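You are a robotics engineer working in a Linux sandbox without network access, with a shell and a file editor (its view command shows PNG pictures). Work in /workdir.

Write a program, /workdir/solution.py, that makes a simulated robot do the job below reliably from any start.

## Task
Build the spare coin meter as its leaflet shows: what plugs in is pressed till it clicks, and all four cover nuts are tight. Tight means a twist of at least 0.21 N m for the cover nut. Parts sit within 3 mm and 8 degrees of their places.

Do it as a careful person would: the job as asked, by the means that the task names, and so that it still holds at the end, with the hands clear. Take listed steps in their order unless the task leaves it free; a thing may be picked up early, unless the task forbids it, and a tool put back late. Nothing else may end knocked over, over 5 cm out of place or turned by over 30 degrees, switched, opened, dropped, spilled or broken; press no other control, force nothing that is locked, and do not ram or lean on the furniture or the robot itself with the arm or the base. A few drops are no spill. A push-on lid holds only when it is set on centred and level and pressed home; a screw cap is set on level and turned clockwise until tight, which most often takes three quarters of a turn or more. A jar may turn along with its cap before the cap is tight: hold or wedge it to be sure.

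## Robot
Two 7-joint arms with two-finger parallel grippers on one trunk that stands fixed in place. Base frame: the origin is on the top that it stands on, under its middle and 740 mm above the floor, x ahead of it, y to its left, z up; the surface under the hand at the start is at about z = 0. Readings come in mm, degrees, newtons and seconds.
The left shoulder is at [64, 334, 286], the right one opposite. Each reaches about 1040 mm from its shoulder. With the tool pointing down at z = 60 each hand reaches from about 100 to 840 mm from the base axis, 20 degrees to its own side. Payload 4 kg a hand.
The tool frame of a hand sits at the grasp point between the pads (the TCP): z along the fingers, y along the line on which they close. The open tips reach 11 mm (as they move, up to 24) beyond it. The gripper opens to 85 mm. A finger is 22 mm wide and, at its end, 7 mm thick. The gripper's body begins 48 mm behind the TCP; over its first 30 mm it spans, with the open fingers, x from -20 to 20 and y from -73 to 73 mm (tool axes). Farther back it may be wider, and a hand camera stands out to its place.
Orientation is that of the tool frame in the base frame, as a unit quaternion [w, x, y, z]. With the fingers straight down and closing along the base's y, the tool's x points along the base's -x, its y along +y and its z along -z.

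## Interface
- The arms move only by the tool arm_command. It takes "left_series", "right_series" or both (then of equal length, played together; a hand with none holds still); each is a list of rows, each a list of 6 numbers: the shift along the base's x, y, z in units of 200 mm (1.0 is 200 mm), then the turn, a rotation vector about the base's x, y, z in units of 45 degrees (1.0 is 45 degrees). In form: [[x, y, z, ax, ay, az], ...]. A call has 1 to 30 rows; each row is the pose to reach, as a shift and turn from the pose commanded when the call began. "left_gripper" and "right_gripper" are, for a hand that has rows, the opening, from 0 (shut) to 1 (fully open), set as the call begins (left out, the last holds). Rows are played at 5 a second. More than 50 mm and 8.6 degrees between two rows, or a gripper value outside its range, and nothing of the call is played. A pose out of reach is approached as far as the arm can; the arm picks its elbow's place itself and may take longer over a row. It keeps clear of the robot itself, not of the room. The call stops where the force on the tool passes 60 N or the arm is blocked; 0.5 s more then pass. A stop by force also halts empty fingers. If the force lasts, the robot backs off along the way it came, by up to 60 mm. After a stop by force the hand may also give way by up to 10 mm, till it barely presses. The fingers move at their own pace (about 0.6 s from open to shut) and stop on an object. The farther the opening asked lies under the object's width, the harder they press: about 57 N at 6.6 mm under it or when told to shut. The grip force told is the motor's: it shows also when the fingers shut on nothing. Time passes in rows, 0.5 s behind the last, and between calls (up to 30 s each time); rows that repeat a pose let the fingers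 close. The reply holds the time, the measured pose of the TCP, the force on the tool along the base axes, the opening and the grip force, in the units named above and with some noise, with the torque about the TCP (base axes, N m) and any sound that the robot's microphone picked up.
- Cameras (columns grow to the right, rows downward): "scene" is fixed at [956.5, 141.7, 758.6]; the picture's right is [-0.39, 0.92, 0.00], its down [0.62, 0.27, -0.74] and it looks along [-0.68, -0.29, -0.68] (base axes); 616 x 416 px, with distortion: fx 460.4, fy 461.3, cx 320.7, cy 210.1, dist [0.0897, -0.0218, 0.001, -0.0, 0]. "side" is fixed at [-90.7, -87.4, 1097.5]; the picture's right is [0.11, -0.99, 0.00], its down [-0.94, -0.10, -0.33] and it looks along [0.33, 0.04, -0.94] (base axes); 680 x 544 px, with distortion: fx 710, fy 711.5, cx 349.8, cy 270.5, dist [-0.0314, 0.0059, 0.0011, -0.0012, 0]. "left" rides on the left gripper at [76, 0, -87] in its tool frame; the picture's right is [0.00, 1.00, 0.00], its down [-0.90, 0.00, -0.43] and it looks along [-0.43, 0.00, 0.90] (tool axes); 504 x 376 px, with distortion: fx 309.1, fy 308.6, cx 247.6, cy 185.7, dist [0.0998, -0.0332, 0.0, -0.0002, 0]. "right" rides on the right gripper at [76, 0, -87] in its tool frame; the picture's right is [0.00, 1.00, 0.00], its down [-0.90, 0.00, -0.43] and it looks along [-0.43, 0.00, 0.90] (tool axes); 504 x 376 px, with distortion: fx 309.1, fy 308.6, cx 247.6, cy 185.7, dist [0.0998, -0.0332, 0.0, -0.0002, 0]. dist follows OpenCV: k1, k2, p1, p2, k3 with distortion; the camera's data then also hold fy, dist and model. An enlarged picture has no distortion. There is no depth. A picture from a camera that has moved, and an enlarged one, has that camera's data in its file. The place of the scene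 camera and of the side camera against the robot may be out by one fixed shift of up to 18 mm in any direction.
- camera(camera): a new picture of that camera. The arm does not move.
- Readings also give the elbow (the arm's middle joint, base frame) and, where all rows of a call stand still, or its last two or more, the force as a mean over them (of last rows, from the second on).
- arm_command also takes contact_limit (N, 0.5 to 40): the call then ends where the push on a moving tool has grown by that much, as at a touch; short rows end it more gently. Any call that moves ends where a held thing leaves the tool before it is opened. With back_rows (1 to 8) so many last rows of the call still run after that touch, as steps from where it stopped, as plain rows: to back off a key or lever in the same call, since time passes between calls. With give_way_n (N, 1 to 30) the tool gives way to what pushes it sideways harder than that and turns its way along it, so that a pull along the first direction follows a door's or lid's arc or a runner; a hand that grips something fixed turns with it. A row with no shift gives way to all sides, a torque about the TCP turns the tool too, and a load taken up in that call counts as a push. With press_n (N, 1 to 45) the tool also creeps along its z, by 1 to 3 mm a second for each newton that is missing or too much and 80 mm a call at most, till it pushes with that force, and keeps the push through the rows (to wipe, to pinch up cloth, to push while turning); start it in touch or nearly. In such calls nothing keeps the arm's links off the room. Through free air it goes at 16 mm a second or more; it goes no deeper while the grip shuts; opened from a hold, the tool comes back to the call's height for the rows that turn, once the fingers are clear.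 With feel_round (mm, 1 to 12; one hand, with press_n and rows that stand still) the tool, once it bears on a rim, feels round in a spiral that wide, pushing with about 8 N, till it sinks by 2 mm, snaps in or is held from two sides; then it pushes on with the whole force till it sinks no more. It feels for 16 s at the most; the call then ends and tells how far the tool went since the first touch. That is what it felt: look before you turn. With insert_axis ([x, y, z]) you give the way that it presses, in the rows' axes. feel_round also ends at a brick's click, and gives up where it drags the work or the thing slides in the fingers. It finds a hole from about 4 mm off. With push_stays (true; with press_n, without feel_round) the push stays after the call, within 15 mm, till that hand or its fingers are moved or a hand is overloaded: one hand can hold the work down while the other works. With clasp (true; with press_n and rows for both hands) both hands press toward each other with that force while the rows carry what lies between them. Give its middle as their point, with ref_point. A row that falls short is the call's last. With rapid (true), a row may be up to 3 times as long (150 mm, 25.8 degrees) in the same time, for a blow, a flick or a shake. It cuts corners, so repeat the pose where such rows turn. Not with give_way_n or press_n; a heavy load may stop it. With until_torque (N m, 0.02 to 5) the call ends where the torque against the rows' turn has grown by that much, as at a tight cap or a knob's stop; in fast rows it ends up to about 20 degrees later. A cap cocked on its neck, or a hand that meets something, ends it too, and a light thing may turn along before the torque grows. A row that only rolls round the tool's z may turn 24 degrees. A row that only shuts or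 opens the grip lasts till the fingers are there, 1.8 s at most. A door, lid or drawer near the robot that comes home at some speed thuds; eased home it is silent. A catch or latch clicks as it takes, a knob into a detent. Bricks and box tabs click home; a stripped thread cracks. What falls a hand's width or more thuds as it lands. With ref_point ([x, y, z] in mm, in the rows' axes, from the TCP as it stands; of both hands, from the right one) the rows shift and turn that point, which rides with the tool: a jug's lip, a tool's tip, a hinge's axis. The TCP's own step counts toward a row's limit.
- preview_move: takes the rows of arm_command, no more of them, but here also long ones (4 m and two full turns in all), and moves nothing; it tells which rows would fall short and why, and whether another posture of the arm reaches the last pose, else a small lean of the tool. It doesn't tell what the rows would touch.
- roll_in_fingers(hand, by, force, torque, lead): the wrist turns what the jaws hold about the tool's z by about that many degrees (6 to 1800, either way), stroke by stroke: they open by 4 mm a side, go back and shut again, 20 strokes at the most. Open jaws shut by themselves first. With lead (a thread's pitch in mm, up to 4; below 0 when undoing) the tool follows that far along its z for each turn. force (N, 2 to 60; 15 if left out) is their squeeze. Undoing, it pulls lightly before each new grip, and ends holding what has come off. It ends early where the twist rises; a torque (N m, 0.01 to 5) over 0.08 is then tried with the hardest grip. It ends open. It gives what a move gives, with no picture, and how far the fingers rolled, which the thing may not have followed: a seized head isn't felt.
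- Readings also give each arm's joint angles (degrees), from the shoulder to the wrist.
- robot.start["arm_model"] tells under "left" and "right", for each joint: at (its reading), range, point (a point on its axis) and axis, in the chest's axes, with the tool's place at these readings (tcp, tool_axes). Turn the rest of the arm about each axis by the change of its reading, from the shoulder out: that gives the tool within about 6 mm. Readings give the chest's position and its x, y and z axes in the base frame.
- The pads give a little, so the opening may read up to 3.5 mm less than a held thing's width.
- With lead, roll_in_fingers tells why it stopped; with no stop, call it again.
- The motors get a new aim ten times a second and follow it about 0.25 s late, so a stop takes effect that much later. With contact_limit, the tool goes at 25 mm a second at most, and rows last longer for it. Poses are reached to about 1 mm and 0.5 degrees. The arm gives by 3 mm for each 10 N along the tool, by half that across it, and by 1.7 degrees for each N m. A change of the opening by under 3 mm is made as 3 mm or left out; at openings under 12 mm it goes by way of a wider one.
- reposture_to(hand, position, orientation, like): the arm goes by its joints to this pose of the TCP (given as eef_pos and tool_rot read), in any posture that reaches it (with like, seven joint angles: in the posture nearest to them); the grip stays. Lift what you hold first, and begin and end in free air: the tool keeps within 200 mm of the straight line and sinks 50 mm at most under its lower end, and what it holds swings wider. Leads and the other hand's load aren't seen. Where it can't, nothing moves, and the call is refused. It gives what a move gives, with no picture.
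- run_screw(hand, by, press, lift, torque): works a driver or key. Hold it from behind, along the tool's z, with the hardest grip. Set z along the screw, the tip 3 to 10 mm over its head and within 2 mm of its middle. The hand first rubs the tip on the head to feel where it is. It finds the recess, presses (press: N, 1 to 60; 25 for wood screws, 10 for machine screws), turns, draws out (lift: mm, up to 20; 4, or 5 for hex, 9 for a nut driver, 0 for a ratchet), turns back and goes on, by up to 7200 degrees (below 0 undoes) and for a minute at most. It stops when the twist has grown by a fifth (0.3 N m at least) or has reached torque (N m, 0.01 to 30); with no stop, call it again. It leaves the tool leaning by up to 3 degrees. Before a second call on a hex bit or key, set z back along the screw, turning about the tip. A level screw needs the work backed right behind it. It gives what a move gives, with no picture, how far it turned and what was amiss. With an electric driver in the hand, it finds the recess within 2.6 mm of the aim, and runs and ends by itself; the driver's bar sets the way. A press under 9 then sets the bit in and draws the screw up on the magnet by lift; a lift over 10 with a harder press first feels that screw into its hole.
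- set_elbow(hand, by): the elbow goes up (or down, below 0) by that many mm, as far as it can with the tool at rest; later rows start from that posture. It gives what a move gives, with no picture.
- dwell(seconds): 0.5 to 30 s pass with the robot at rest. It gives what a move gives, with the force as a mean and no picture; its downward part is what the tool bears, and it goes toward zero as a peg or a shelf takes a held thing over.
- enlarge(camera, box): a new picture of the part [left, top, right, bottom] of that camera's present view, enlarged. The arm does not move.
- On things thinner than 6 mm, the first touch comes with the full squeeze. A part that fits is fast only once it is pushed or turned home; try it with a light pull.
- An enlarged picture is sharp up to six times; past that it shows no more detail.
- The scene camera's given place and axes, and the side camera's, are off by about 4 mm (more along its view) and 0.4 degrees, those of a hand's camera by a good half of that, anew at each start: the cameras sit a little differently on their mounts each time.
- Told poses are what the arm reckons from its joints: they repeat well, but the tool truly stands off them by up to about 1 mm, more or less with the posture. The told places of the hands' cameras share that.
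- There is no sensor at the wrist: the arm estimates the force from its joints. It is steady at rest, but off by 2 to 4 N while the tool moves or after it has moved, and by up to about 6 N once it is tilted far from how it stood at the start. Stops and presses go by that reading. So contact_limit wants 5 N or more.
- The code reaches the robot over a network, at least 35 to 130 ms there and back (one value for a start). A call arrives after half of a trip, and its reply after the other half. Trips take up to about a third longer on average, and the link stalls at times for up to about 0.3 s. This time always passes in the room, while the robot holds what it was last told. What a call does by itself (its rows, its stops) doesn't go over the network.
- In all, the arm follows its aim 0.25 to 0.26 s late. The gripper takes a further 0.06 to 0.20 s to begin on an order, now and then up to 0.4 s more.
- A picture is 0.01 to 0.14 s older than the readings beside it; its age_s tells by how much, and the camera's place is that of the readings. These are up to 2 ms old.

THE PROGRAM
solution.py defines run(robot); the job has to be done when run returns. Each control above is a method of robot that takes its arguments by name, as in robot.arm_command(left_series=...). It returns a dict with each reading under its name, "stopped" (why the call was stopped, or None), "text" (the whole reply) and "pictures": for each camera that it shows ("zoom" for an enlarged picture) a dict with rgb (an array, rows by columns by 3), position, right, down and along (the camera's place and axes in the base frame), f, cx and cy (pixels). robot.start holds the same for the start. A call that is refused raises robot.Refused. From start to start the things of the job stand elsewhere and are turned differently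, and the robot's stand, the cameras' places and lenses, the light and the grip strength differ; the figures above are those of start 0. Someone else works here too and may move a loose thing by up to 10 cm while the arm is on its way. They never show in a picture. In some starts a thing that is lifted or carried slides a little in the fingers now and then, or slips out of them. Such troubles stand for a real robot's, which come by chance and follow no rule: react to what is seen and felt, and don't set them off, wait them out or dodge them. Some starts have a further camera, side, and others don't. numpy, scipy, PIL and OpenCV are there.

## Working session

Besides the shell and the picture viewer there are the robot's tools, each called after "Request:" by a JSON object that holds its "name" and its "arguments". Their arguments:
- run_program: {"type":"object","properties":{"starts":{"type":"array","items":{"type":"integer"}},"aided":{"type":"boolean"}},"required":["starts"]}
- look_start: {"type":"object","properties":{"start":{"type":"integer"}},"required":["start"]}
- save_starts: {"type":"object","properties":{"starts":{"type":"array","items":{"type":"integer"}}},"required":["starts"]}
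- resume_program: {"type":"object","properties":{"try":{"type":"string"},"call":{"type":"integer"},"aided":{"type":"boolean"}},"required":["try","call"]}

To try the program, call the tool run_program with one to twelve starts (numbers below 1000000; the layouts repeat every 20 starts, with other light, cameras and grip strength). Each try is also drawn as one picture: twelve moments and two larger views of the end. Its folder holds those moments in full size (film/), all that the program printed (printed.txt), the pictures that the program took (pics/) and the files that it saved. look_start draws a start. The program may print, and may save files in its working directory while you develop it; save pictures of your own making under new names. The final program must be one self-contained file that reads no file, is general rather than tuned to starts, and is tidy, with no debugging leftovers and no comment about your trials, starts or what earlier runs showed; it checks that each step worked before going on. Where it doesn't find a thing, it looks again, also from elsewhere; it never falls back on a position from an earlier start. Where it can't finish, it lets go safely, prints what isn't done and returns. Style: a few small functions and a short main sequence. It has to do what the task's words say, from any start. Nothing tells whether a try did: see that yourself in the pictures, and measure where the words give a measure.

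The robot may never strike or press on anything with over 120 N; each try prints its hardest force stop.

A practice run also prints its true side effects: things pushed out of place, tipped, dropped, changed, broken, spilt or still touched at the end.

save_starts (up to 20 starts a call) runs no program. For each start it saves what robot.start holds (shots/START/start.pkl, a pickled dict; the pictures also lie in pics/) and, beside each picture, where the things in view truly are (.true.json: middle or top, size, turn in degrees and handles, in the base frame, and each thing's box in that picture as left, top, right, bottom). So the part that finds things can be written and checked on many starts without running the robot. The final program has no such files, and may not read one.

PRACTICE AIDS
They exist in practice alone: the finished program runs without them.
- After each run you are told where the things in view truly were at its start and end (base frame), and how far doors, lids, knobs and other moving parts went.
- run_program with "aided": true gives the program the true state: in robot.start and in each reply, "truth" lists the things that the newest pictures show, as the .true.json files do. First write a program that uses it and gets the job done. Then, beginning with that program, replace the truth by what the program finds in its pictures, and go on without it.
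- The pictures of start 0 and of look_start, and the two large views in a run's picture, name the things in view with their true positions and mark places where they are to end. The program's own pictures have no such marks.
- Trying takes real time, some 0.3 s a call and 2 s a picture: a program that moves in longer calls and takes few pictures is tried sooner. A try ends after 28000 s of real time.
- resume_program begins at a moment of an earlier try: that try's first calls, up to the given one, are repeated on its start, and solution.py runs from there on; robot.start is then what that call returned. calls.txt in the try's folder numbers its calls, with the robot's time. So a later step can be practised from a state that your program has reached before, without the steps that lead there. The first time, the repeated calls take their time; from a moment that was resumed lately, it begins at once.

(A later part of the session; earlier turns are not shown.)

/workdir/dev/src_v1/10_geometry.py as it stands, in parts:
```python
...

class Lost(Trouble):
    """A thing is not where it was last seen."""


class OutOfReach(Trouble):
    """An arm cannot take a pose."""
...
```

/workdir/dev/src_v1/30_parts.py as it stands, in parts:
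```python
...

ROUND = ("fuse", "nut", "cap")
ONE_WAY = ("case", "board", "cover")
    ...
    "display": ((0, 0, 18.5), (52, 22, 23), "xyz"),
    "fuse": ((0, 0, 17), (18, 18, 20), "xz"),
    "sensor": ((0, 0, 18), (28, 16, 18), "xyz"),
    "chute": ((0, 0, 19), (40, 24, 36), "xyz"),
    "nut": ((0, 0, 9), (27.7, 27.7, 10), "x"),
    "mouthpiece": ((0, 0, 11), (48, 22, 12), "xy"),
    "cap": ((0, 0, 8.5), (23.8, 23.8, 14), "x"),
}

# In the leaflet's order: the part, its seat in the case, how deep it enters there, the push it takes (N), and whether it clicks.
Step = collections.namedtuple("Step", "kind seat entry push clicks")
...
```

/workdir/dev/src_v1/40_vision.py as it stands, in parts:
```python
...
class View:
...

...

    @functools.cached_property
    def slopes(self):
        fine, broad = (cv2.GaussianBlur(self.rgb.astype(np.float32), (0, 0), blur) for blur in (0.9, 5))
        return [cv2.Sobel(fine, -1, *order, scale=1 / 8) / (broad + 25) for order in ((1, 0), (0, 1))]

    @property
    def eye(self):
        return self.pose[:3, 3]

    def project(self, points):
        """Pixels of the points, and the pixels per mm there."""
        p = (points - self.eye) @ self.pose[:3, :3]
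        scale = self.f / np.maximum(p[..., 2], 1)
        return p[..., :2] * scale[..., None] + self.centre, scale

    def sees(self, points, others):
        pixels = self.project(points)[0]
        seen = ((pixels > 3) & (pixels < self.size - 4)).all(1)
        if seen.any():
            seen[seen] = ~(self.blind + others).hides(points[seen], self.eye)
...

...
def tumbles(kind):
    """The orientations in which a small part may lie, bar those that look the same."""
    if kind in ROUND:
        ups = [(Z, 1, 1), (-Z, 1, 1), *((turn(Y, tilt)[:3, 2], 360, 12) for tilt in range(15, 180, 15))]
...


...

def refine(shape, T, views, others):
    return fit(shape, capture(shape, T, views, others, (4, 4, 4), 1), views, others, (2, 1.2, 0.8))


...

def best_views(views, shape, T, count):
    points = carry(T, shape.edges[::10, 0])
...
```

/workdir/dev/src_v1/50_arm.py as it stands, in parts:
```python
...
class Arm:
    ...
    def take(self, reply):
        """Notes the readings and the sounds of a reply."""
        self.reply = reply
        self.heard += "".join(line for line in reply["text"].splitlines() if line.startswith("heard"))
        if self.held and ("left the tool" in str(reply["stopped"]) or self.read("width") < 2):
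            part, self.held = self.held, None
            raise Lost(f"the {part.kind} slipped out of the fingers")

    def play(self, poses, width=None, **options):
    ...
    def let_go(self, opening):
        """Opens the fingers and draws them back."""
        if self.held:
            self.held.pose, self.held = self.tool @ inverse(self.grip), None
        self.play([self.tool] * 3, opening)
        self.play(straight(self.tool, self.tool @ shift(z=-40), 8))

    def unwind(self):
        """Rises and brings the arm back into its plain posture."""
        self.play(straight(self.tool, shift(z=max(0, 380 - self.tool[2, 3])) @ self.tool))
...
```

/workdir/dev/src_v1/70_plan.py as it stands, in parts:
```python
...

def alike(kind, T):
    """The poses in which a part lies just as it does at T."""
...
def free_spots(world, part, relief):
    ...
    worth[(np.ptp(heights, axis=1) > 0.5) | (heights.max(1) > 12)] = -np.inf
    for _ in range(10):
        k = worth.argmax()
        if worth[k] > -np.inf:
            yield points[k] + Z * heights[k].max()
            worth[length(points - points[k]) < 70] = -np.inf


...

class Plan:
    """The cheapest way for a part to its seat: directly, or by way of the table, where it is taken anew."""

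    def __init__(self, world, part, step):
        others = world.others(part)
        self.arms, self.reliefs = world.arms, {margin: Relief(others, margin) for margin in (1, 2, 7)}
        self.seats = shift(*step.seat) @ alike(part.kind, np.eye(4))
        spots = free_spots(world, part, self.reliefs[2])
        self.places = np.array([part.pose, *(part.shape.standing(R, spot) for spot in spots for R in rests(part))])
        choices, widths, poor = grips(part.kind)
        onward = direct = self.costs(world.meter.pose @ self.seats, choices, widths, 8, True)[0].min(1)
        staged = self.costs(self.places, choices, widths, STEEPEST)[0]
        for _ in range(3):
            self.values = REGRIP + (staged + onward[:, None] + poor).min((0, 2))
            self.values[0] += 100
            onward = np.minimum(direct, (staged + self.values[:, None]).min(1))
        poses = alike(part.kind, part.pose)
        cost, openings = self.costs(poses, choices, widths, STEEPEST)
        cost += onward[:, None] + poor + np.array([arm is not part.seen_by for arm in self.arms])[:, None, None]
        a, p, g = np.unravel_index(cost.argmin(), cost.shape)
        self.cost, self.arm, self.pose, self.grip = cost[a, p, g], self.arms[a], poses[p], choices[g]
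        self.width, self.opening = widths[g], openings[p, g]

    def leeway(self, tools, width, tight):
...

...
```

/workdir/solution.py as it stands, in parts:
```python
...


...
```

```bash
cd /workdir && python3 - <<'EOF'
import re
def sub(path, old, new, count=1):
    s=open(path).read(); assert s.count(old)>=1, (path, old); open(path,'w').write(s.replace(old,new,count))
sub('src/10_geometry.py','''class Lost(Trouble):
    """A thing is not where it was last seen."""


''','')
sub('src/30_parts.py','''"fuse": ((0, 0, 17), (18, 18, 20), "xz"),''','''"fuse": ((0, 0, 17), (18, 4, 20), "xz"),''')
sub('src/30_parts.py','''(27.7, 27.7, 10), "x")''','''(27.7, 4, 10), "x")''')
sub('src/30_parts.py','''(23.8, 23.8, 14), "x")''','''(23.8, 4, 14), "x")''')
s=open('src/30_parts.py').read()
s=s[:s.index("# In the leaflet's order")]+'''# In the leaflet's order: the part, its seat in the case, how high over that it first touches and within what height
# it has caught, the push that it takes (N), and whether it clicks.
Step = collections.namedtuple("Step", "kind seat entry caught push clicks")
STEPS = [
    Step("board", (0, 52, 14.5), 8, 2.5, 20, False),
    Step("timer", (48, 36, 18), 7, 4.5, 45, True),
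    Step("relay", (-48, 36, 18), 7, 4.5, 45, True),
    Step("display", (0, 84, 18), 7, 4.5, 45, True),
    Step("fuse", (-48, 80, 18.5), 7, 4.5, 45, True),
    Step("sensor", (22, -28, 6.8), 9, 5.5, 45, True),
    Step("chute", (-50, -28, 6), 11, 3, 20, False),
    Step("token box", (0, -78, 6), 9, 3, 20, False),
    Step("cover", (0, 0, 50), 17, 3, 15, False),
    *(Step("nut", (x, y, 54), 13, 10, 8, False) for x, y in STUDS),
    Step("mouthpiece", (-50, -28, 49.5), 5, 3, 45, True),
    Step("cap", (50, 82, 55), 11, 8, 45, True),
]
NUT_TORQUE, NUT_PITCH = 0.35, 1.0
'''
open('src/30_parts.py','w').write(s)

sub('src/40_vision.py','''    """The orientations in which a small part may lie, bar those that look the same."""
    if kind in ROUND:''','''    """The orientations in which a part may lie, bar those that look the same."""
    if kind in ONE_WAY:
        ups = [(up, 360, 5) for up in (Z, *sphere(400)[:45])]
    elif kind in ROUND:''')
s=open('src/40_vision.py').read()
a=s.index('def refine('); b=s.index('def best_views(')
s=s[:a]+'''def locate(kind, place, views, others, guesses=()):
    """The best fit of a small part that lies somehow on top of whatever is near this place."""
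    shape, body, relief = SHAPES[kind], shift(*HOLDS[kind][0]), Relief(others, 0)
    ground = np.minimum(relief.under(place + lattice((20, 20, 0), 2)), CEILING)
    low, high, best = ground.min(), ground.max(), Fit(np.eye(4), 0, 1e6)
    starts = [*guesses, *search(shape, tumbles(kind), np.append(place[:2], (low + high) / 2), (22, 22, 6 + (high - low) / 2), views, 2, 6)]
    while True:
        fits = [fit(shape, capture(shape, T, views, others, (4, 4, 4), 1), views, others, (2, 1.2, 0.8)) for T in starts]
        resting = [f for f in fits if relief.gaps(carry(f.pose, shape.middle)) > -2 and relief.gap(carry(f.pose, shape.edges[:, 0])) < 9]
        found = max([best, *resting], key=merit)
        if merit(found) < merit(best) + 5:
            return best
        best, starts = found, [found.pose @ body @ turn(X, a) @ inverse(body) for a in (0, 90, 180, 270)]


'''+s[b:]
open('src/40_vision.py','w').write(s)
sub('src/30_parts.py','''ROUND = (''','''CEILING = 75                                    # nothing of the meter stands higher
ROUND = (''')

sub('src/50_arm.py','''        if self.held and ("left the tool" in str(reply["stopped"]) or self.read("width") < 2):
            part, self.held = self.held, None
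            raise Lost(f"the {part.kind} slipped out of the fingers")
''','''        if self.held:
            part = self.held
            part.pose = self.tool @ inverse(self.grip)
            if "left the tool" in str(reply["stopped"]) or self.read("width") < 2:
                part.found, self.held = False, None
                raise Trouble(f"the {part.kind} slipped out of the fingers")
''')
sub('src/50_arm.py','''"""Notes the readings and the sounds of a reply."""''','''"""Notes the readings and the sounds of a reply, and where the held part is by now."""''')
sub('src/50_arm.py','''        if self.held:
            self.held.pose, self.held = self.tool @ inverse(self.grip), None
        self.play([self.tool] * 3, opening)''','''        self.held = None
        self.play([self.tool] * 3, opening)''')
EOF
cat > src/60_world.py <<'EOF'


# ---------------------------------------------------------------- what is where

LEVEL = (1e5, 1e5, 0, 0, 0, 300)                # the stiffness of a fit for what stands flat on the table
BENCH = {"left mat": (0, 260), "right mat": (0, -270), "leaflet": (168, 0)}                  # roughly, against each other
LARGE = {"case": (0, 49), "cover": (21, 3), "board": (17, 5), "token box": (9, 40)}          # usual height of the foot, and of the face over it
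SWEEP = ((65, 250, -3), (25, 280, 3), (5, 420, 22), (-25, 430, 22), (-50, 400, 15), (-35, 250, -3), (-85, 250, -3))


class Thing:
    """A thing on the table. While it is not found, its pose is the last one known, if any."""

    def __init__(self, kind, pose=None):
        self.kind, self.shape, self.pose = kind, SHAPES[kind], pose
        self.found, self.seen_by = pose is not None, None

    def note(self, pose, arm=None):
        self.pose, self.found, self.seen_by = pose, True, arm

    @property
    def body(self):
        return self.shape.moved(self.pose)

    @property
    def middle(self):
        return carry(self.pose, self.shape.middle)


def footprints(things, margin):
    """Where these things are, seen from above."""
    return Relief(solid(thing.body for thing in things), margin).under(PLAN) > 0


class World:
    def __init__(self, robot):
        self.arms = [Arm(robot, name, Relief(Shape(), 0, 265)) for name in ("right", "left")]
        self.meter, self.bench, self.parts = Thing("case"), [], [Thing(step.kind) for step in STEPS]
        self.hopes = collections.defaultdict(lambda: np.ones(PLAN.shape[:2]))       # lower where a look was in vain
        self.random = np.random.default_rng(0)

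    @property
    def things(self):
        return [self.meter, *self.parts]

    def others(self, *but):
        return ROBOT + solid(thing.body for thing in (*self.bench, *self.things) if thing.found and thing not in but)

    def within(self, points, ahead, aside):
        """Which points are at most so far behind the leaflet's foot and beside its middle."""
        x, y, _ = np.moveaxis(carry(inverse(self.bench[-1].pose), points), -1, 0)
        return (x < ahead) & (np.abs(y) < aside)

    def arm_near(self, point):
        return self.arms[int(point[1] > self.meter.pose[1, 3])]

    def make_way(self, arm):
        for other in self.arms:
            if other is not arm:
                other.park()

    def sweep(self, arm):
        """Views of all the table round this arm."""
        self.make_way(arm)
        if not arm.offsets:
            arm.calibrate()
        for bearing, radius, lean in SWEEP:
            camera = shift(*arm.shoulder[:2]) @ turn(Z, bearing * arm.side) @ shift(radius, 0, 430) @ turn(Y, -lean)
            arm.travel(camera @ DOWN @ shift(-76, 0, 86), OPEN)
            yield arm.picture()

    def close_up(self, arm, target, size, others):
        self.make_way(arm)
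        views = []
        for T in arm.viewpoints(target, size, others, self.random.integers(30)):
            with contextlib.suppress(OutOfReach):
                arm.travel(T, OPEN)
                views.append(arm.picture(target, size))
        return views

    def find_large(self, thing, views):
        """Looks for a large thing as it usually lies, and for one that got lost also at a slant round its last place."""
        foot, face = LARGE[thing.kind]
        shape, others, found = thing.shape, self.others(), []
        turns = [turn(Z, yaw) for yaw in range(0, 360 if thing.kind in ONE_WAY else 180, 3)]
        starts = search(shape, turns, np.array([330, 40, foot]), (240, 500, 0), [from_above(views, foot + face)[0]], 3, 3)
        if thing.pose is not None and foot > 0:
            for place in np.append(thing.middle[:2], 30) + lattice((70, 70, 0), 70):
                starts += search(shape, tumbles(thing.kind), place, (36, 36, 32), best_views(views, shape, at(thing.pose, place), 3), 4, 1)
        for T in starts:
            best = best_views(views, shape, T, 4)
            T = capture(shape, T, best, others, (7, 7, 7 * (foot > 0)), 1.7)
            found.append(fit(shape, T, best, others, (4, 3, 2, 1.2), np.multiply(LEVEL, foot == 0)))
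        thing.note(max(found, key=merit).pose)

    def find_bench(self, views):
        mats = union(SHAPES[kind].moved(shift(*place)) for kind, place in BENCH.items() if "mat" in kind)
        bench, = search(mats, [turn(Z, yaw) for yaw in range(-10, 11)], np.array([330, 40, 0]), (150, 250, 0), [from_above(views, 9)[0]], 4, 1)
        others = self.others()
        for kind, place in BENCH.items():
            shape, T = SHAPES[kind], bench @ shift(*place)
            best = best_views(views, shape, T, 5)
            self.bench.append(Thing(kind, fit(shape, capture(shape, T, best, others, (20, 20, 0), 2), best, others, (4, 3, 2), LEVEL).pose))
        for arm in self.arms:
            arm.room = Relief(ROBOT + self.bench[-1].body, 15, CEILING)

    def identify(self, parts, place, least_share):
        """Looks closely at a place. Tells whether one of these parts lies there."""
        arm, others = self.arm_near(place), self.others()
        views = self.close_up(arm, place, 100, others)
        if len(views) > 1:
            fits = {kind: locate(kind, place, views, others) for kind in {part.kind for part in parts}}
            part = max(parts, key=lambda part: fits[part.kind].share)
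            if fits[part.kind].share > least_share:
                part.note(fits[part.kind].pose, arm)
        return any(part.found for part in parts)

    def find_small(self, views):
        """Looks closely at the places whose colour is most like that of the small parts that are missing."""
        relief = Relief(self.others(), 0)
        plan, shown = from_above(views, 10, ROBOT + self.bench[-1].body, relief)
        ground, table = relief.under(PLAN), shown & self.within(PLAN, 140, 560) & (PLAN[..., 0] > -50)
        usual = 1 - 0.65 * footprints((thing for thing in self.things if thing.kind in LARGE), 3)
        for kinds, size, looks in clues(plan.rgb, shown, ground):
            hope, misses = self.hopes[kinds], 0
            while misses < 5 and (wanted := [part for part in self.parts if part.kind in kinds and not part.found]):
                spots = looks * table * ~footprints((part for part in self.parts if part.found and part.kind not in LARGE), 6)
                likely = np.max([usual if part.pose is None else 0.2 + np.exp(-(length((PLAN - part.middle)[..., :2]) / 140) ** 2)
                                 for part in wanted], 0)
                peak = np.unravel_index(np.argmax((blur(spots, size) - blur(spots, 3 * size)) * likely * hope), hope.shape)
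                if not self.identify(wanted, PLAN[peak] + Z * max(16, ground[peak] + 4), 0.37 + 0.07 * hope[peak]):
                    hope[length(PLAN - PLAN[peak]) < 18] *= 0.3
                    misses += 1

    def survey(self):
        """Looks over the whole table for all that is not found."""
        views = [view for arm in self.arms for view in self.sweep(arm)]
        self.bench = []
        for thing in self.things:
            if thing.kind in LARGE and not thing.found:
                self.find_large(thing, views)
        self.find_bench(views)
        self.find_small(views)

    def examine(self, thing, arm):
        """Measures from close by, with this arm's camera, how a thing lies."""
        others = self.others(thing)
        views = self.close_up(arm, thing.middle, max(100, thing.shape.span + 10), others)
        if len(views) < 2:
            raise OutOfReach(f"the {arm.name} arm cannot look at the {thing.kind}")
        if thing.kind in LARGE:
            found = fit(thing.shape, capture(thing.shape, thing.pose, views, others, (12, 12, 6), 1.5), views, others, (3, 2, 1.2, 0.8))
        else:
            found = locate(thing.kind, thing.middle, views, others, [thing.pose])
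        if found.share < 0.37:
            thing.found = False
            raise Trouble(f"the {thing.kind} is not where it was")
        thing.note(found.pose, arm)
EOF
python3 - <<'EOF'
def sub(path, old, new, count=1):
    s=open(path).read(); assert s.count(old)>=1, (path, old); open(path,'w').write(s.replace(old,new,count))
p='/workdir/src/70_plan.py'
s=open(p).read()
a=s.index('@functools.cache\ndef grips'); b=s.index('def alike')
s=s[:a]+'''@functools.cache
def grips(kind, awkward):
    """The ways to hold a part: poses of the tool in its frame, their widths, how poor each is, and how far off its middle."""
    shape, found = SHAPES[kind], []
    depths, offsets = ((6, 3, 0, -3, -6), (0, -5, 5, -10, 10)) if awkward else ((6, 3, 0, -3), (0,))
    for axis, pitch, twist, depth, offset in itertools.product(HOLDS[kind][2], range(0, 360, 10), (0, 180), depths, offsets):
        middle, size = (shape.middle, (8, 8, 2 * shape.middle[2])) if axis == "z" else HOLDS[kind][:2]
        R = {"x": turn(Z, 90), "y": np.eye(4), "z": turn(X, 90)}[axis] @ DOWN @ turn(Y, pitch) @ turn(Z, twist)
        width = round(size["xyz".index(axis)])
        G = at(R, middle) @ shift(offset, 0, depth - tip_depth(width))
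        x, _, z = carry(inverse(G), middle + lattice((1 - np.abs(R[:3, 1]).round()) * size / 2, 2)).T
        on_pad = (np.abs(x) < 10) & (z < tip_depth(width) - 2)
        hand = carry(G, np.vstack([finger_skin(width + 4), palm_skin(width)]))
        if on_pad.sum() > min(15, 0.3 * len(on_pad)) and shape.distance(hand).min() > 1:
            found.append((G, width, (6 - depth + abs(offset)) / 6 + 2 * (axis == "z") + width / 60, offset))
    return tuple(map(np.array, zip(*found)))


'''+s[b:]
a=s.index('class Plan:'); b=s.index('    def leeway')
s=s[:a]+'''class Plan:
    """The cheapest way for a part to its seat: directly, or by way of the table, where it is taken anew.

    An awkward plan may also hold the part off its middle, and leaves the fingers less room."""

    def __init__(self, world, part, step, awkward):
        others = world.others(part)
        self.arms, self.reliefs = world.arms, {margin: Relief(others, margin) for margin in (1, 2, 7)}
        self.seats = shift(*step.seat) @ alike(part.kind, np.eye(4))
        spots = itertools.islice(free_spots(world, part, self.reliefs[2]), 4 if awkward else 10)
        self.places = np.array([part.pose, *(part.shape.standing(R, spot) for spot in spots for R in rests(part))])
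        choices, widths, poor, offsets = grips(part.kind, awkward)
        onward = direct = self.costs(world.meter.pose @ self.seats, choices, widths, 8, True)[0].min(1) + np.where(offsets, np.inf, 0)
        staged = self.costs(self.places, choices, widths, STEEPEST, awkward)[0]
        for _ in range(3):
            self.values = REGRIP + (staged + onward[:, None] + poor).min((0, 2))
            self.values[0] += 100
            onward = np.minimum(direct, (staged + self.values[:, None]).min(1))
        poses = alike(part.kind, part.pose)
        cost, openings = self.costs(poses, choices, widths, STEEPEST, awkward)
        cost += onward[:, None] + poor + np.array([arm is not part.seen_by for arm in self.arms])[:, None, None]
        a, p, g = np.unravel_index(cost.argmin(), cost.shape)
        self.cost, self.arm, self.pose, self.grip = cost[a, p, g], self.arms[a], poses[p], choices[g]
        self.width, self.opening, self.direct = widths[g], openings[p, g], direct[a, g] < np.inf

'''+s[b:]
s=s.replace("def costs(self, poses, choices, widths, steepest, tight=False):","def costs(self, poses, choices, widths, steepest, tight):")
s=s.replace('''    for _ in range(10):
        k = worth.argmax()
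        if worth[k] > -np.inf:
            yield points[k] + Z * heights[k].max()
            worth[length(points - points[k]) < 70] = -np.inf
''','''    while worth.max() > -np.inf:
        k = worth.argmax()
        yield points[k] + Z * heights[k].max()
        worth[length(points - points[k]) < 70] = -np.inf
''')
open(p,'w').write(s)
EOF
cat > src/80_work.py <<'EOF'


# ---------------------------------------------------------------- the work

ATTEMPTS = 17                                   # how often a part is picked up, or looked for, before giving up
HOVER = 12                                      # how high a part is held over where it would first touch


def confirm(world, arm, part):
    """Makes sure from just over a part that it lies as it should. Gives the small move that it shows."""
    views, others, points = [arm.picture(part.middle, part.shape.span + 40)], world.others(part), part.shape.edges[:, 0]
    T = capture(part.shape, part.pose, views, others, (6, 6, 0), 1)
    found = fit(part.shape, T, views, others, (2, 1.2, 0.8), (30, 30, 5, 0, 0, 100))
    if found.count < 25:
        return np.eye(4)
    if found.share < 0.33 or length(carry(found.pose, points) - carry(part.pose, points)).max() > 4.5:
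        raise Trouble(f"the {part.kind} does not lie as it should")
    return found.pose @ inverse(part.pose)


def check_hold(arm):
    """Measures whether the part has slid or swung in the fingers."""
    shape = arm.held.shape.moved(inverse(arm.grip))
    views = [arm.picture(carry(arm.tool, shape.middle), shape.span + 20).from_tool()]
    starts = np.eye(4), capture(shape, np.eye(4), views, Shape(), (0, 0, 12), 0.8)
    still, slid = (fit(shape, T, views, Shape(), (1.5, 1, 0.7), (1e3, 20, 1e3, 50, 100, 10)) for T in starts)
    arm.grip = arm.grip @ inverse((slid if slid.share > still.share + 0.1 else still).pose)


def pick(world, part, plan):
    arm, T = plan.arm, plan.pose @ plan.grip
    world.make_way(arm)
    arm.travel(T @ shift(z=-45), plan.opening, [T])
    T = confirm(world, arm, part) @ T
    arm.glide(T @ shift(z=-30), T)
    arm.move([arm.tool], 0)
    if abs(arm.read("width") - plan.width) > 4.5:
        arm.let_go(plan.opening)
        raise Trouble(f"the fingers did not close on the {part.kind}")
    arm.held, arm.grip = part, plan.grip @ shift(*(inverse(T) @ arm.tool)[:3, 3] * (1, 0, 1))
    arm.rise(70)


def set_down(plan):
    """Stands the held part on the table, where it can best be taken anew."""
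    arm, values = plan.arm, np.minimum(plan.values, 200)
    for _ in range(4):
        cost, k, opening = plan.best(plan.places, values, STEEPEST + 4)
        if arm.held and cost < np.inf:
            with contextlib.suppress(Trouble):
                arm.travel(shift(z=HOVER) @ plan.places[k] @ arm.grip, onward=[plan.places[k] @ arm.grip])
                break
            values[length(plan.places[:, :3, 3] - plan.places[k, :3, 3]) < 30] = np.inf
    if arm.held:
        for _ in range(12):
            arm.press(8, 6)
            if arm.read("contact_force")[2] > 5:
                break
        arm.let_go(opening)


def sight(world, arm, step, views):
    """Takes one more view of the seat, and corrects where the meter stands by the edges round the seat."""
    meter, radius = world.meter, SHAPES[step.kind].span / 2 + 30
    views.append(arm.picture(carry(meter.pose, np.array(step.seat)), 2 * radius))
    if arm.held:
        views[-1].blind += solid([arm.held.body])
    shape, others = meter.shape.detail(step.seat, radius), world.others(meter, arm.held)
    T = capture(shape, meter.pose, views, others, (6, 6, 0), 1)
    found = fit(shape, T, views, others, (2, 1.2, 0.8), (1e4, 1e4, 1e3, 0, 0, 5))
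    if found.count > 40 and found.share < 0.3:
        meter.seen_by = None
        raise Trouble(f"the seat of the {step.kind} is not where it was")
    if found.count > 40:
        meter.pose = found.pose


def sight_seat(world, arm, step, seat, grip):
    """Measures a seat from beside and from just over it, with the tool turned as it will be there."""
    views = []
    for back, height in ((60, 90), (0, step.entry + HOVER)):
        T = world.meter.pose @ seat @ grip
        arm.travel(shift(z=height) @ T @ shift(x=-back), onward=[T])
        sight(world, arm, step, views)


def press(arm, step, goal, feel):
    """Lines the held part up over its seat and presses it down. Gives how many mm it stays too high."""
    check_hold(arm)
    arm.settle(shift(z=step.entry + 4) @ goal @ arm.grip)
    arm.press(step.push, feel=feel)
    arm.ease()
    if "snap" not in arm.heard:
        check_hold(arm)
    return (arm.tool @ inverse(arm.grip) - goal)[2, 3]


def push_home(arm, part):
    """Presses on a part that stands in its socket with the shut fingers, harder and harder. Tells whether it clicked."""
    top = np.append(part.middle[:2], part.body.corners()[..., 2].max())
    arm.move([arm.tool], 0)
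    arm.settle(at(swing(arm.tool[:3, 2], -Z) @ arm.tool, top + Z * (tip_depth(0) + 5)))
    arm.press(45)
    for _ in range(8):
        if "snap" not in arm.heard and arm.read("contact_force")[2] < 54:
            arm.play([shift(z=-2) @ arm.tool])
    arm.ease()
    arm.rise(15)
    return "snap" in arm.heard


def tighten(arm, proud):
    """Runs a nut down its stud from so high over its seat. Tells whether it is tight there; one that jams higher up is undone."""
    arm.held = None
    for _ in range(6):
        arm.take(arm.robot.roll_in_fingers(hand=arm.name, by=1800, torque=NUT_TORQUE, lead=NUT_PITCH))
        proud -= NUT_PITCH * arm.reply.get("fingers rolled", 0) / 360
        if "rose to the torque" in arm.reply["text"]:
            for _ in range(2 * (proud > 4)):
                arm.take(arm.robot.roll_in_fingers(hand=arm.name, by=-900, lead=-NUT_PITCH))
            return proud <= 4
    return False


def insert(world, arm, step, seat, opening):
    """Brings the held part home in its seat and lets go of it. Tells whether it is home."""
    if step.kind == "cover":
        arm.travel(shift(z=step.entry + HOVER) @ world.meter.pose @ seat @ arm.grip)
    else:
        sight_seat(world, arm, step, seat, arm.grip)
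    part, goal, arm.heard = arm.held, world.meter.pose @ seat, ""
    for feel in (0, 3):
        proud = press(arm, step, goal, feel)
        if "snap" in arm.heard or abs(proud) < step.caught:
            break
        arm.rise(max(step.entry + HOVER - proud, HOVER))
    else:
        return False
    tight = step.kind == "nut" and tighten(arm, proud)
    arm.let_go(opening)
    if step.kind == "nut":
        return tight
    if step.clicks:
        return "snap" in arm.heard or push_home(arm, part)
    part.pose = at(goal, np.append(part.pose[:2, 3], goal[2, 3]))
    confirm(world, arm, part)
    return True


def prepare(world, step):
    """Chooses the step's part and a plan for it, and has the arm that is to move it measure the part and the meter."""
    parts = [part for part in world.parts if part.kind == step.kind]
    if not all(thing.found for thing in (world.meter, *parts)):
        world.survey()
    if not all(part.found for part in parts):
        raise Trouble(f"the {step.kind} was not found")
    part = min(parts, key=lambda part: length(part.middle - world.meter.middle))
    arm = part.seen_by or world.arm_near(part.middle)
    for _ in range(3):
        if part.seen_by is not arm:
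            world.examine(part, arm)
        plan = Plan(world, part, step, False)
        if plan.cost > 100:
            plan = Plan(world, part, step, True)
        arm = plan.arm
        if part.seen_by is arm or plan.cost == np.inf:
            break
    part.seen_by = None
    if plan.cost == np.inf:
        raise Trouble(f"there is no way to take hold of the {step.kind}")
    if world.meter.seen_by is not arm:
        world.examine(world.meter, arm)
    return part, plan


def handle(world, step):
    """Takes the step's part to its seat, or to a place on the way there. Tells whether it is home."""
    part, plan = prepare(world, step)
    arm = plan.arm
    if step.kind == "cover":
        sight_seat(world, arm, step, plan.seats[0], plan.grip)
    try:
        pick(world, part, plan)
        cost, k, opening = plan.best(world.meter.pose @ plan.seats, 0, 12)
        if plan.direct and cost < np.inf and insert(world, arm, step, plan.seats[k], opening):
            world.parts.remove(part)
            world.meter.shape += part.shape.moved(plan.seats[k])
            return True
    finally:
        if arm.held:
            set_down(plan)


def carry_out(robot, world, step):
    """Tells whether the step could be done. Where it keeps failing, everything is looked for anew."""
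    for attempt in range(1, ATTEMPTS + 1):
        try:
            if handle(world, step):
                return True
        except (Trouble, robot.Refused) as trouble:
            print(f"{step.kind}: {trouble}")
        for thing in world.things:
            thing.found &= attempt % 6 > 0


def run(robot):
    world = World(robot)
    while world.parts and carry_out(robot, world, STEPS[-len(world.parts)]):
        pass
    for arm in world.arms:
        with contextlib.suppress(Trouble, robot.Refused):
            arm.park()
    if world.parts:
        print("Not done:", ", ".join(part.kind for part in world.parts))
EOF
cat > dev/q3.py <<'EOF'
exec(open('/workdir/dev/q1.py').read().split("if __name__")[0])
H=holds('024_start1')+holds('024_start3')
def ch(shape0,T,views,stiff=(1e3, 20, 1e3, 50, 100, 10)):
    shape=shape0.moved(T)
    starts = np.eye(4), capture(shape, np.eye(4), views, Shape(), (0, 0, 12), 0.8)
    return [fit(shape, T, views, Shape(), (1.5, 1, 0.7), stiff) for T in starts]
for r in H:
    line=f"{r['run'][-1]} {r['k']:3d} {r['kind'][:5]:5s}"
    for dz in (0,2,5,9,-4):
        a,b=ch(r['shape'],shift(z=-dz)@r['T0'],r['views']); f=b if b.share>a.share+.1 else a
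        line+=f" | {a.share:.2f} {b.share:.2f} x{f.pose[0,3]:4.1f} z{f.pose[2,3]-dz:5.1f} r{rotation_vector(f.pose)[1]:4.1f}"
    print(line)
EOF
python3 dev/q3.py
```

```text
1  23 board | 0.54 0.54 x-0.0 z  0.1 r-0.0 | 0.39 0.54 x-0.0 z  0.0 r 0.0 | 0.19 0.56 x-0.0 z  0.3 r-0.0 | 0.19 0.57 x-0.1 z  0.3 r-0.0 | 0.21 0.54 x-0.0 z  0.1 r-0.0
1  26 board | 0.52 0.52 x-0.0 z  0.1 r-0.0 | 0.38 0.52 x-0.0 z  0.0 r 0.0 | 0.19 0.54 x-0.1 z  0.3 r-0.0 | 0.17 0.54 x-0.0 z  0.1 r 0.0 | 0.21 0.52 x-0.0 z  0.1 r-0.0
1  28 timer | 0.62 0.62 x 0.0 z  0.1 r 0.0 | 0.43 0.60 x 0.1 z -0.2 r 0.0 | 0.28 0.62 x 0.1 z -0.1 r 0.0 | 0.23 0.61 x 0.1 z -0.1 r-0.0 | 0.34 0.62 x 0.0 z  0.1 r 0.0
1  31 timer | 0.62 0.55 x 0.0 z  0.0 r 0.0 | 0.49 0.64 x-0.0 z  0.3 r-0.0 | 0.34 0.62 x 0.0 z -0.1 r 0.0 | 0.26 0.62 x-0.0 z  0.4 r 0.0 | 0.36 0.62 x 0.0 z  0.0 r 0.0
1  33 relay | 0.60 0.60 x 0.0 z  0.1 r 0.0 | 0.36 0.61 x 0.0 z  0.4 r 0.0 | 0.18 0.57 x 0.0 z -0.0 r 0.0 | 0.16 0.57 x 0.0 z -0.0 r 0.0 | 0.31 0.59 x 0.0 z  0.1 r 0.0
1  36 relay | 0.59 0.59 x 0.0 z  0.1 r-0.0 | 0.39 0.59 x-0.0 z  0.3 r-0.0 | 0.27 0.59 x-0.0 z  0.5 r-0.0 | 0.21 0.59 x-0.0 z  0.5 r-0.0 | 0.31 0.56 x-0.1 z  0.6 r-0.0
1  38 displ | 0.37 0.39 x-0.0 z  0.1 r 0.1 | 0.19 0.39 x-0.0 z  0.4 r 0.0 | 0.15 0.39 x-0.0 z  0.6 r-0.0 | 0.14 0.35 x-0.0 z -0.1 r 0.1 | 0.31 0.39 x-0.0 z  4.0 r 0.0
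1  39 displ | 0.49 0.50 x 0.0 z  0.2 r 0.0 | 0.20 0.50 x-0.0 z  0.5 r-0.0 | 0.13 0.49 x-0.0 z  0.6 r-0.0 | 0.11 0.45 x 0.0 z  0.0 r 0.0 | 0.36 0.49 x 0.0 z  0.2 r 0.0
1  42 displ | 0.49 0.35 x-0.0 z  0.1 r 0.0 | 0.09 0.45 x 0.0 z -0.2 r-0.0 | 0.18 0.48 x 0.0 z -0.1 r-0.0 | 0.10 0.48 x 0.0 z -0.1 r-0.0 | 0.31 0.49 x-0.0 z  0.1 r 0.0
1  43 displ | 0.57 0.52 x-0.0 z  0.0 r-0.0 | 0.28 0.62 x 0.0 z -0.2 r-0.0 | 0.30 0.64 x 0.0 z -0.1 r-0.0 | 0.13 0.64 x 0.0 z -0.1 r-0.0 | 0.39 0.52 x-0.1 z  0.5 r 0.0
1  46 displ | 0.68 0.68 x 0.0 z  0.2 r-0.0 | 0.31 0.62 x 0.1 z -0.0 r 0.0 | 0.15 0.67 x 0.1 z  0.1 r-0.0 | 0.18 0.67 x 0.1 z  0.1 r-0.0 | 0.20 0.68 x 0.0 z  0.2 r 0.0
1  49 displ | 0.58 0.58 x 0.1 z  0.3 r-0.0 | 0.29 0.60 x 0.0 z  0.5 r-0.0 | 0.22 0.56 x 0.1 z  0.2 r-0.0 | 0.17 0.56 x 0.1 z  0.2 r-0.0 | 0.18 0.58 x 0.1 z  0.3 r 0.0
1  51 fuse  | 0.50 0.50 x-0.0 z -0.0 r-0.0 | 0.12 0.45 x-0.0 z  0.3 r-0.0 | 0.08 0.51 x 0.0 z -0.2 r-0.0 | 0.12 0.51 x 0.0 z -0.2 r-0.0 | 0.27 0.50 x-0.0 z -0.0 r-0.0
1  52 fuse  | 0.49 0.49 x-0.0 z -0.0 r-0.0 | 0.11 0.45 x-0.0 z  0.3 r-0.0 | 0.06 0.48 x 0.0 z -0.2 r 0.0 | 0.09 0.48 x 0.0 z -0.2 r 0.0 | 0.29 0.49 x-0.0 z -0.0 r-0.0
1  68 fuse  | 0.40 0.29 x 0.0 z  0.0 r 0.0 | 0.22 0.40 x-0.0 z  0.3 r-0.0 | 0.17 0.40 x 0.0 z -0.1 r 0.0 | 0.22 0.40 x 0.0 z -0.1 r 0.0 | 0.35 0.40 x-0.0 z  4.0 r-0.0
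1  69 fuse  | 0.45 0.45 x 0.0 z  0.1 r 0.0 | 0.23 0.42 x-0.0 z -0.4 r 0.0 | 0.18 0.41 x 0.0 z -0.2 r 0.0 | 0.19 0.41 x 0.0 z -0.2 r 0.0 | 0.33 0.41 x-0.0 z  4.0 r-0.0
1  72 fuse  | 0.39 0.39 x 0.0 z  0.1 r 0.0 | 0.11 0.41 x-0.0 z  0.4 r-0.0 | 0.13 0.36 x 0.0 z -0.1 r 0.0 | 0.08 0.39 x-0.0 z  0.5 r-0.0 | 0.14 0.39 x 0.0 z  0.1 r 0.0
1  75 fuse  | 0.42 0.42 x 0.0 z  0.1 r 0.0 | 0.14 0.41 x-0.0 z  0.4 r-0.0 | 0.14 0.41 x-0.0 z  0.5 r-0.0 | 0.10 0.41 x-0.0 z  0.5 r-0.0 | 0.18 0.39 x-0.0 z  0.7 r-0.0
1  77 senso | 0.50 0.41 x 0.0 z  0.1 r 0.0 | 0.42 0.47 x 0.0 z -1.9 r 0.0 | 0.31 0.43 x-0.0 z -1.0 r 0.0 | 0.21 0.49 x 0.0 z -0.1 r 0.0 | 0.42 0.50 x 0.0 z  4.0 r 0.0
1  80 senso | 0.52 0.52 x 0.0 z  0.1 r 0.0 | 0.45 0.54 x 0.0 z -2.0 r 0.0 | 0.32 0.50 x 0.0 z -0.2 r-0.0 | 0.23 0.50 x 0.0 z -0.2 r-0.0 | 0.43 0.52 x-0.0 z  4.0 r-0.0
1  81 senso | 0.47 0.46 x-0.0 z  0.0 r 0.0 | 0.47 0.45 x 0.0 z -2.0 r 0.0 | 0.34 0.50 x-0.0 z -1.8 r 0.0 | 0.24 0.50 x-0.0 z -1.8 r 0.0 | 0.41 0.49 x 0.0 z  4.0 r-0.0
1  82 senso | 0.45 0.44 x-0.0 z  0.0 r 0.0 | 0.48 0.42 x 0.0 z -2.0 r 0.0 | 0.29 0.47 x-0.0 z -1.8 r 0.0 | 0.22 0.47 x-0.0 z -1.8 r 0.0 | 0.39 0.46 x-0.0 z  4.0 r-0.0
1  83 senso | 0.52 0.52 x 0.0 z  0.0 r-0.0 | 0.50 0.49 x-0.0 z -2.0 r 0.0 | 0.45 0.51 x 0.0 z -5.0 r 0.0 | 0.37 0.50 x 0.0 z -2.5 r 0.0 | 0.37 0.51 x-0.0 z -1.6 r-0.0
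1  84 senso | 0.51 0.53 x-0.0 z -0.0 r-0.0 | 0.54 0.54 x 0.0 z -2.0 r 0.0 | 0.46 0.55 x 0.0 z -5.0 r-0.0 | 0.38 0.52 x 0.0 z -1.0 r 0.0 | 0.38 0.53 x-0.0 z -1.6 r-0.0
1  85 senso | 0.47 0.51 x-0.0 z -0.0 r-0.0 | 0.45 0.48 x 0.0 z -1.9 r 0.0 | 0.42 0.49 x 0.0 z -5.0 r 0.0 | 0.37 0.50 x 0.0 z -0.9 r 0.0 | 0.41 0.47 x-0.0 z  4.0 r-0.0
1  88 senso | 0.64 0.60 x 0.0 z  0.1 r 0.0 | 0.53 0.59 x 0.0 z -2.0 r 0.0 | 0.48 0.65 x-0.0 z  0.6 r-0.0 | 0.39 0.62 x 0.0 z -0.1 r 0.0 | 0.49 0.64 x 0.0 z  0.1 r 0.0
1  89 senso | 0.61 0.61 x 0.0 z  0.1 r 0.0 | 0.51 0.63 x 0.0 z  0.4 r 0.0 | 0.44 0.58 x 0.0 z -0.2 r 0.0 | 0.36 0.58 x 0.0 z -0.2 r 0.0 | 0.46 0.61 x 0.0 z  0.1 r 0.0
1  92 senso | 0.49 0.51 x 0.0 z  0.1 r 0.0 | 0.38 0.49 x 0.0 z  1.2 r-0.0 | 0.30 0.51 x 0.0 z  0.6 r 0.0 | 0.24 0.51 x 0.0 z  0.6 r 0.0 | 0.46 0.51 x 0.0 z  4.0 r 0.0
1  95 senso | 0.53 0.50 x 0.0 z  0.1 r 0.0 | 0.40 0.52 x-0.0 z  1.2 r-0.0 | 0.34 0.51 x 0.0 z  1.4 r-0.0 | 0.25 0.51 x 0.0 z  1.4 r-0.0 | 0.45 0.50 x-0.0 z  4.0 r-0.0
1  97 chute | 0.56 0.56 x 0.0 z  0.3 r-0.0 | 0.37 0.58 x-0.0 z  0.5 r-0.0 | 0.34 0.58 x-0.0 z  0.6 r-0.0 | 0.29 0.58 x-0.0 z  0.6 r-0.0 | 0.42 0.59 x-0.1 z  0.7 r-0.1
1 100 chute | 0.58 0.58 x 0.0 z  0.2 r 0.0 | 0.41 0.61 x-0.0 z  0.4 r-0.0 | 0.37 0.56 x 0.1 z  0.1 r 0.0 | 0.29 0.56 x 0.1 z  0.1 r 0.0 | 0.47 0.58 x 0.0 z  0.2 r 0.0
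1 103 token | 0.39 0.39 x 0.1 z  0.2 r 0.1 | 0.12 0.38 x 0.1 z -0.0 r 0.1 | 0.19 0.40 x-0.0 z  0.6 r 0.0 | 0.09 0.34 x 0.2 z -0.4 r 0.1 | 0.13 0.39 x 0.1 z  0.2 r 0.1
1 106 token | 0.35 0.35 x 0.2 z  0.3 r 0.3 | 0.17 0.37 x 0.1 z  0.6 r 0.3 | 0.16 0.32 x 0.2 z  0.2 r 0.2 | 0.09 0.31 x 0.2 z  0.2 r 0.1 | 0.20 0.36 x 0.2 z  0.3 r 0.3
1 112 cover | 0.29 0.45 x-0.0 z -1.1 r-0.0 | 0.42 0.46 x 0.0 z -1.9 r 0.0 | 0.20 0.44 x 0.0 z -1.7 r 0.0 | 0.17 0.47 x-0.0 z -1.2 r-0.0 | 0.15 0.47 x 0.0 z -1.5 r 0.0
1 113 cover | 0.27 0.47 x 0.0 z -1.6 r 0.1 | 0.46 0.46 x 0.0 z -1.9 r 0.0 | 0.19 0.46 x 0.0 z -1.8 r 0.0 | 0.15 0.47 x 0.0 z -1.8 r 0.0 | 0.29 0.48 x 0.0 z -1.6 r 0.1
1 117 nut   | 0.70 0.70 x 0.1 z  0.2 r 0.0 | 0.23 0.71 x-0.0 z  0.4 r-0.0 | 0.06 0.72 x-0.0 z  0.5 r-0.0 | 0.11 0.72 x-0.0 z  0.5 r-0.0 | 0.11 0.70 x 0.0 z  0.2 r 0.0
1 120 nut   | 0.71 0.71 x 0.1 z  0.2 r 0.0 | 0.22 0.73 x-0.0 z  0.4 r-0.0 | 0.07 0.70 x 0.1 z  0.1 r 0.0 | 0.11 0.74 x-0.0 z  0.5 r-0.0 | 0.13 0.71 x 0.1 z  0.2 r 0.0
1 123 nut   | 0.66 0.66 x 0.0 z  0.0 r-0.0 | 0.23 0.63 x 0.0 z -0.2 r 0.0 | 0.12 0.65 x 0.0 z -0.1 r-0.0 | 0.11 0.65 x 0.0 z -0.1 r-0.0 | 0.10 0.66 x 0.0 z  0.0 r-0.0
1 126 nut   | 0.71 0.71 x-0.0 z -0.0 r-0.0 | 0.22 0.69 x 0.0 z -0.2 r 0.0 | 0.09 0.70 x 0.0 z -0.1 r-0.0 | 0.12 0.70 x 0.0 z -0.1 r-0.0 | 0.11 0.71 x-0.0 z -0.0 r-0.0
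1 129 nut   | 0.67 0.62 x-0.0 z -0.1 r-0.0 | 0.23 0.65 x 0.0 z -0.3 r 0.0 | 0.04 0.66 x-0.0 z -0.2 r 0.0 | 0.08 0.66 x-0.0 z -0.2 r 0.0 | 0.08 0.62 x 0.1 z -0.6 r 0.1
1 130 nut   | 0.63 0.61 x-0.1 z -0.1 r-0.0 | 0.21 0.63 x-0.0 z -0.4 r 0.0 | 0.05 0.63 x-0.0 z -0.2 r 0.0 | 0.08 0.64 x-0.0 z -0.2 r 0.0 | 0.07 0.61 x 0.0 z -0.6 r 0.1
1 132 nut   | 0.64 0.67 x-0.1 z -0.2 r-0.1 | 0.22 0.67 x-0.0 z -0.4 r-0.0 | 0.09 0.66 x-0.0 z -0.3 r-0.0 | 0.04 0.66 x-0.0 z -0.3 r-0.0 | 0.17 0.67 x 0.0 z -0.6 r 0.1
1 133 nut   | 0.65 0.67 x-0.1 z -0.2 r-0.1 | 0.23 0.67 x-0.0 z -0.4 r 0.0 | 0.13 0.67 x-0.0 z -0.3 r-0.0 | 0.15 0.67 x-0.0 z -0.3 r-0.0 | 0.15 0.67 x 0.1 z -0.6 r 0.1
1 136 nut   | 0.69 0.69 x 0.0 z -0.0 r-0.0 | 0.17 0.68 x 0.1 z -0.2 r 0.0 | 0.05 0.69 x 0.0 z -0.1 r-0.0 | 0.10 0.69 x 0.0 z -0.1 r-0.0 | 0.13 0.69 x 0.0 z -0.0 r-0.0
1 139 nut   | 0.66 0.66 x 0.0 z -0.0 r-0.0 | 0.17 0.64 x 0.1 z -0.2 r 0.0 | 0.04 0.65 x 0.0 z -0.1 r-0.0 | 0.13 0.65 x 0.0 z -0.1 r-0.0 | 0.12 0.66 x 0.0 z -0.0 r-0.0
1 142 nut   | 0.66 0.66 x 0.1 z  0.3 r 0.1 | 0.14 0.67 x 0.0 z  0.5 r 0.0 | 0.05 0.69 x 0.0 z  0.6 r-0.0 | 0.07 0.69 x 0.0 z  0.6 r-0.0 | 0.13 0.66 x 0.1 z  0.3 r 0.1
1 145 nut   | 0.66 0.66 x 0.1 z  0.3 r 0.0 | 0.16 0.66 x 0.0 z  0.5 r 0.0 | 0.05 0.66 x 0.0 z  0.6 r-0.0 | 0.10 0.66 x 0.0 z  0.6 r-0.0 | 0.13 0.66 x 0.1 z  0.3 r 0.1
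1 149 nut   | 0.72 0.73 x 0.1 z  0.3 r 0.1 | 0.17 0.73 x 0.0 z  0.5 r 0.0 | 0.05 0.73 x 0.0 z  0.6 r 0.0 | 0.08 0.73 x 0.0 z  0.6 r 0.0 | 0.11 0.72 x 0.1 z  0.3 r 0.1
1 152 nut   | 0.70 0.71 x 0.1 z  0.3 r 0.1 | 0.17 0.72 x 0.0 z  0.5 r 0.0 | 0.08 0.71 x 0.0 z  0.6 r 0.0 | 0.09 0.71 x 0.0 z  0.6 r 0.0 | 0.14 0.71 x-0.0 z  0.7 r-0.0
3  22 board | 0.53 0.53 x 0.1 z -0.1 r 0.1 | 0.46 0.52 x 0.2 z -0.8 r 0.2 | 0.21 0.53 x 0.1 z -0.2 r 0.1 | 0.18 0.53 x 0.1 z -0.2 r 0.1 | 0.25 0.53 x 0.1 z -0.1 r 0.1
3  25 board | 0.45 0.45 x 0.1 z -0.1 r 0.1 | 0.39 0.44 x 0.2 z -0.7 r 0.2 | 0.16 0.45 x 0.1 z -0.1 r 0.1 | 0.11 0.44 x 0.1 z -0.3 r 0.1 | 0.17 0.45 x 0.1 z -0.1 r 0.1
3  27 timer | 0.64 0.64 x 0.0 z  0.1 r 0.0 | 0.46 0.59 x 0.0 z -0.2 r-0.0 | 0.28 0.63 x 0.0 z -0.1 r-0.0 | 0.21 0.61 x-0.0 z  0.5 r 0.0 | 0.36 0.64 x 0.0 z  0.1 r 0.0
3  30 timer | 0.63 0.63 x 0.0 z -0.0 r-0.0 | 0.47 0.59 x-0.0 z  0.3 r 0.0 | 0.25 0.55 x-0.0 z  0.5 r 0.0 | 0.23 0.61 x 0.0 z -0.1 r-0.0 | 0.35 0.63 x 0.0 z -0.0 r-0.0
3  32 relay | 0.57 0.57 x 0.0 z -0.1 r 0.1 | 0.44 0.48 x 0.1 z -1.7 r 0.0 | 0.18 0.59 x 0.0 z -0.2 r 0.1 | 0.15 0.59 x 0.0 z -0.2 r 0.0 | 0.30 0.56 x 0.0 z -0.1 r 0.1
3  35 relay | 0.54 0.54 x-0.0 z -0.1 r 0.0 | 0.39 0.47 x 0.0 z -1.9 r 0.0 | 0.20 0.55 x 0.0 z -0.2 r 0.0 | 0.18 0.55 x 0.0 z -0.2 r 0.0 | 0.27 0.54 x-0.0 z -0.1 r 0.0
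3  39 displ | 0.54 0.57 x-0.1 z -0.3 r-0.1 | 0.36 0.54 x 0.1 z -0.9 r 0.0 | 0.20 0.58 x 0.0 z -0.8 r 0.0 | 0.09 0.58 x 0.0 z -0.8 r 0.0 | 0.23 0.57 x 0.0 z -0.7 r 0.0
3  40 displ | 0.70 0.71 x-0.1 z -0.3 r-0.0 | 0.46 0.68 x 0.1 z -0.8 r 0.0 | 0.31 0.70 x 0.0 z -0.7 r 0.0 | 0.12 0.70 x 0.0 z -0.7 r 0.0 | 0.31 0.71 x 0.0 z -0.7 r 0.0
3  44 displ | 0.62 0.67 x-0.1 z -0.5 r-0.1 | 0.33 0.67 x 0.0 z -1.1 r-0.0 | 0.23 0.62 x 0.1 z -1.3 r-0.0 | 0.12 0.67 x-0.0 z -1.0 r-0.0 | 0.15 0.67 x-0.0 z -0.9 r-0.0
3  47 displ | 0.54 0.57 x-0.1 z -0.4 r-0.1 | 0.36 0.61 x 0.0 z -1.1 r 0.0 | 0.24 0.58 x-0.1 z -0.5 r-0.0 | 0.18 0.58 x-0.1 z -0.5 r-0.0 | 0.26 0.60 x-0.0 z -0.8 r-0.0
3  97 fuse  | 0.28 0.28 x-0.0 z -0.0 r-0.0 | 0.10 0.32 x-0.0 z -0.4 r-0.0 | 0.06 0.25 x 0.0 z -1.0 r 0.0 | 0.09 0.29 x-0.0 z -0.2 r-0.0 | 0.11 0.27 x 0.0 z -0.8 r-0.0
3 100 fuse  | 0.36 0.28 x-0.0 z -0.1 r-0.0 | 0.13 0.37 x 0.0 z -0.4 r-0.0 | 0.14 0.37 x-0.0 z -0.2 r-0.0 | 0.14 0.37 x-0.0 z -0.2 r-0.0 | 0.16 0.36 x-0.0 z -0.1 r-0.0
3 102 senso | 0.58 0.63 x-0.1 z -0.3 r-0.1 | 0.40 0.64 x-0.0 z -0.5 r-0.0 | 0.13 0.63 x 0.1 z -0.8 r 0.1 | 0.18 0.63 x-0.1 z -0.4 r-0.0 | 0.17 0.63 x 0.0 z -0.7 r 0.1
3 103 senso | 0.07 0.50 x-0.0 z  3.9 r 0.0 | 0.17 0.51 x 0.0 z  3.6 r 0.0 | 0.21 0.42 x-0.0 z  4.5 r-0.0 | 0.14 0.31 x 0.0 z  2.4 r 0.0 | 0.50 0.50 x-0.0 z  3.9 r 0.0
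3 106 senso | 0.62 0.61 x-0.0 z -0.1 r 0.0 | 0.49 0.64 x 0.0 z -0.4 r 0.0 | 0.43 0.63 x-0.0 z -0.2 r 0.0 | 0.35 0.63 x-0.0 z -0.2 r 0.0 | 0.41 0.62 x-0.0 z -0.1 r 0.0
3 107 senso | 0.65 0.57 x 0.0 z  0.0 r-0.0 | 0.53 0.64 x-0.0 z  0.3 r-0.0 | 0.44 0.65 x 0.0 z -0.1 r 0.0 | 0.33 0.65 x 0.0 z -0.1 r 0.0 | 0.47 0.65 x 0.0 z  0.0 r-0.0
3 110 senso | 0.68 0.69 x-0.0 z -0.1 r-0.0 | 0.57 0.61 x 0.0 z -2.0 r-0.0 | 0.46 0.67 x-0.0 z -0.3 r-0.0 | 0.32 0.65 x 0.0 z -0.9 r 0.0 | 0.46 0.69 x 0.0 z -0.7 r 0.0
3 113 senso | 0.60 0.60 x-0.0 z -0.1 r-0.0 | 0.60 0.64 x 0.0 z -2.0 r 0.0 | 0.49 0.64 x 0.0 z -0.9 r 0.0 | 0.35 0.62 x-0.0 z -0.3 r-0.0 | 0.49 0.65 x 0.0 z -0.7 r 0.0
3 115 chute | 0.70 0.69 x-0.1 z -0.2 r 0.0 | 0.51 0.71 x-0.0 z -0.3 r 0.0 | 0.29 0.71 x-0.0 z -0.3 r 0.0 | 0.15 0.71 x-0.0 z -0.3 r 0.0 | 0.32 0.70 x-0.1 z -0.2 r-0.0
3 116 chute | 0.71 0.68 x-0.1 z -0.1 r-0.0 | 0.49 0.70 x-0.0 z -0.3 r 0.0 | 0.22 0.71 x-0.0 z -0.2 r 0.0 | 0.17 0.71 x-0.0 z -0.2 r 0.0 | 0.30 0.71 x-0.1 z -0.1 r-0.0
3 119 chute | 0.65 0.66 x-0.0 z -0.2 r-0.0 | 0.48 0.66 x-0.0 z -0.4 r-0.0 | 0.29 0.65 x-0.0 z -0.3 r-0.0 | 0.25 0.48 x-0.0 z -1.8 r-0.0 | 0.37 0.66 x 0.0 z -0.5 r 0.0
```

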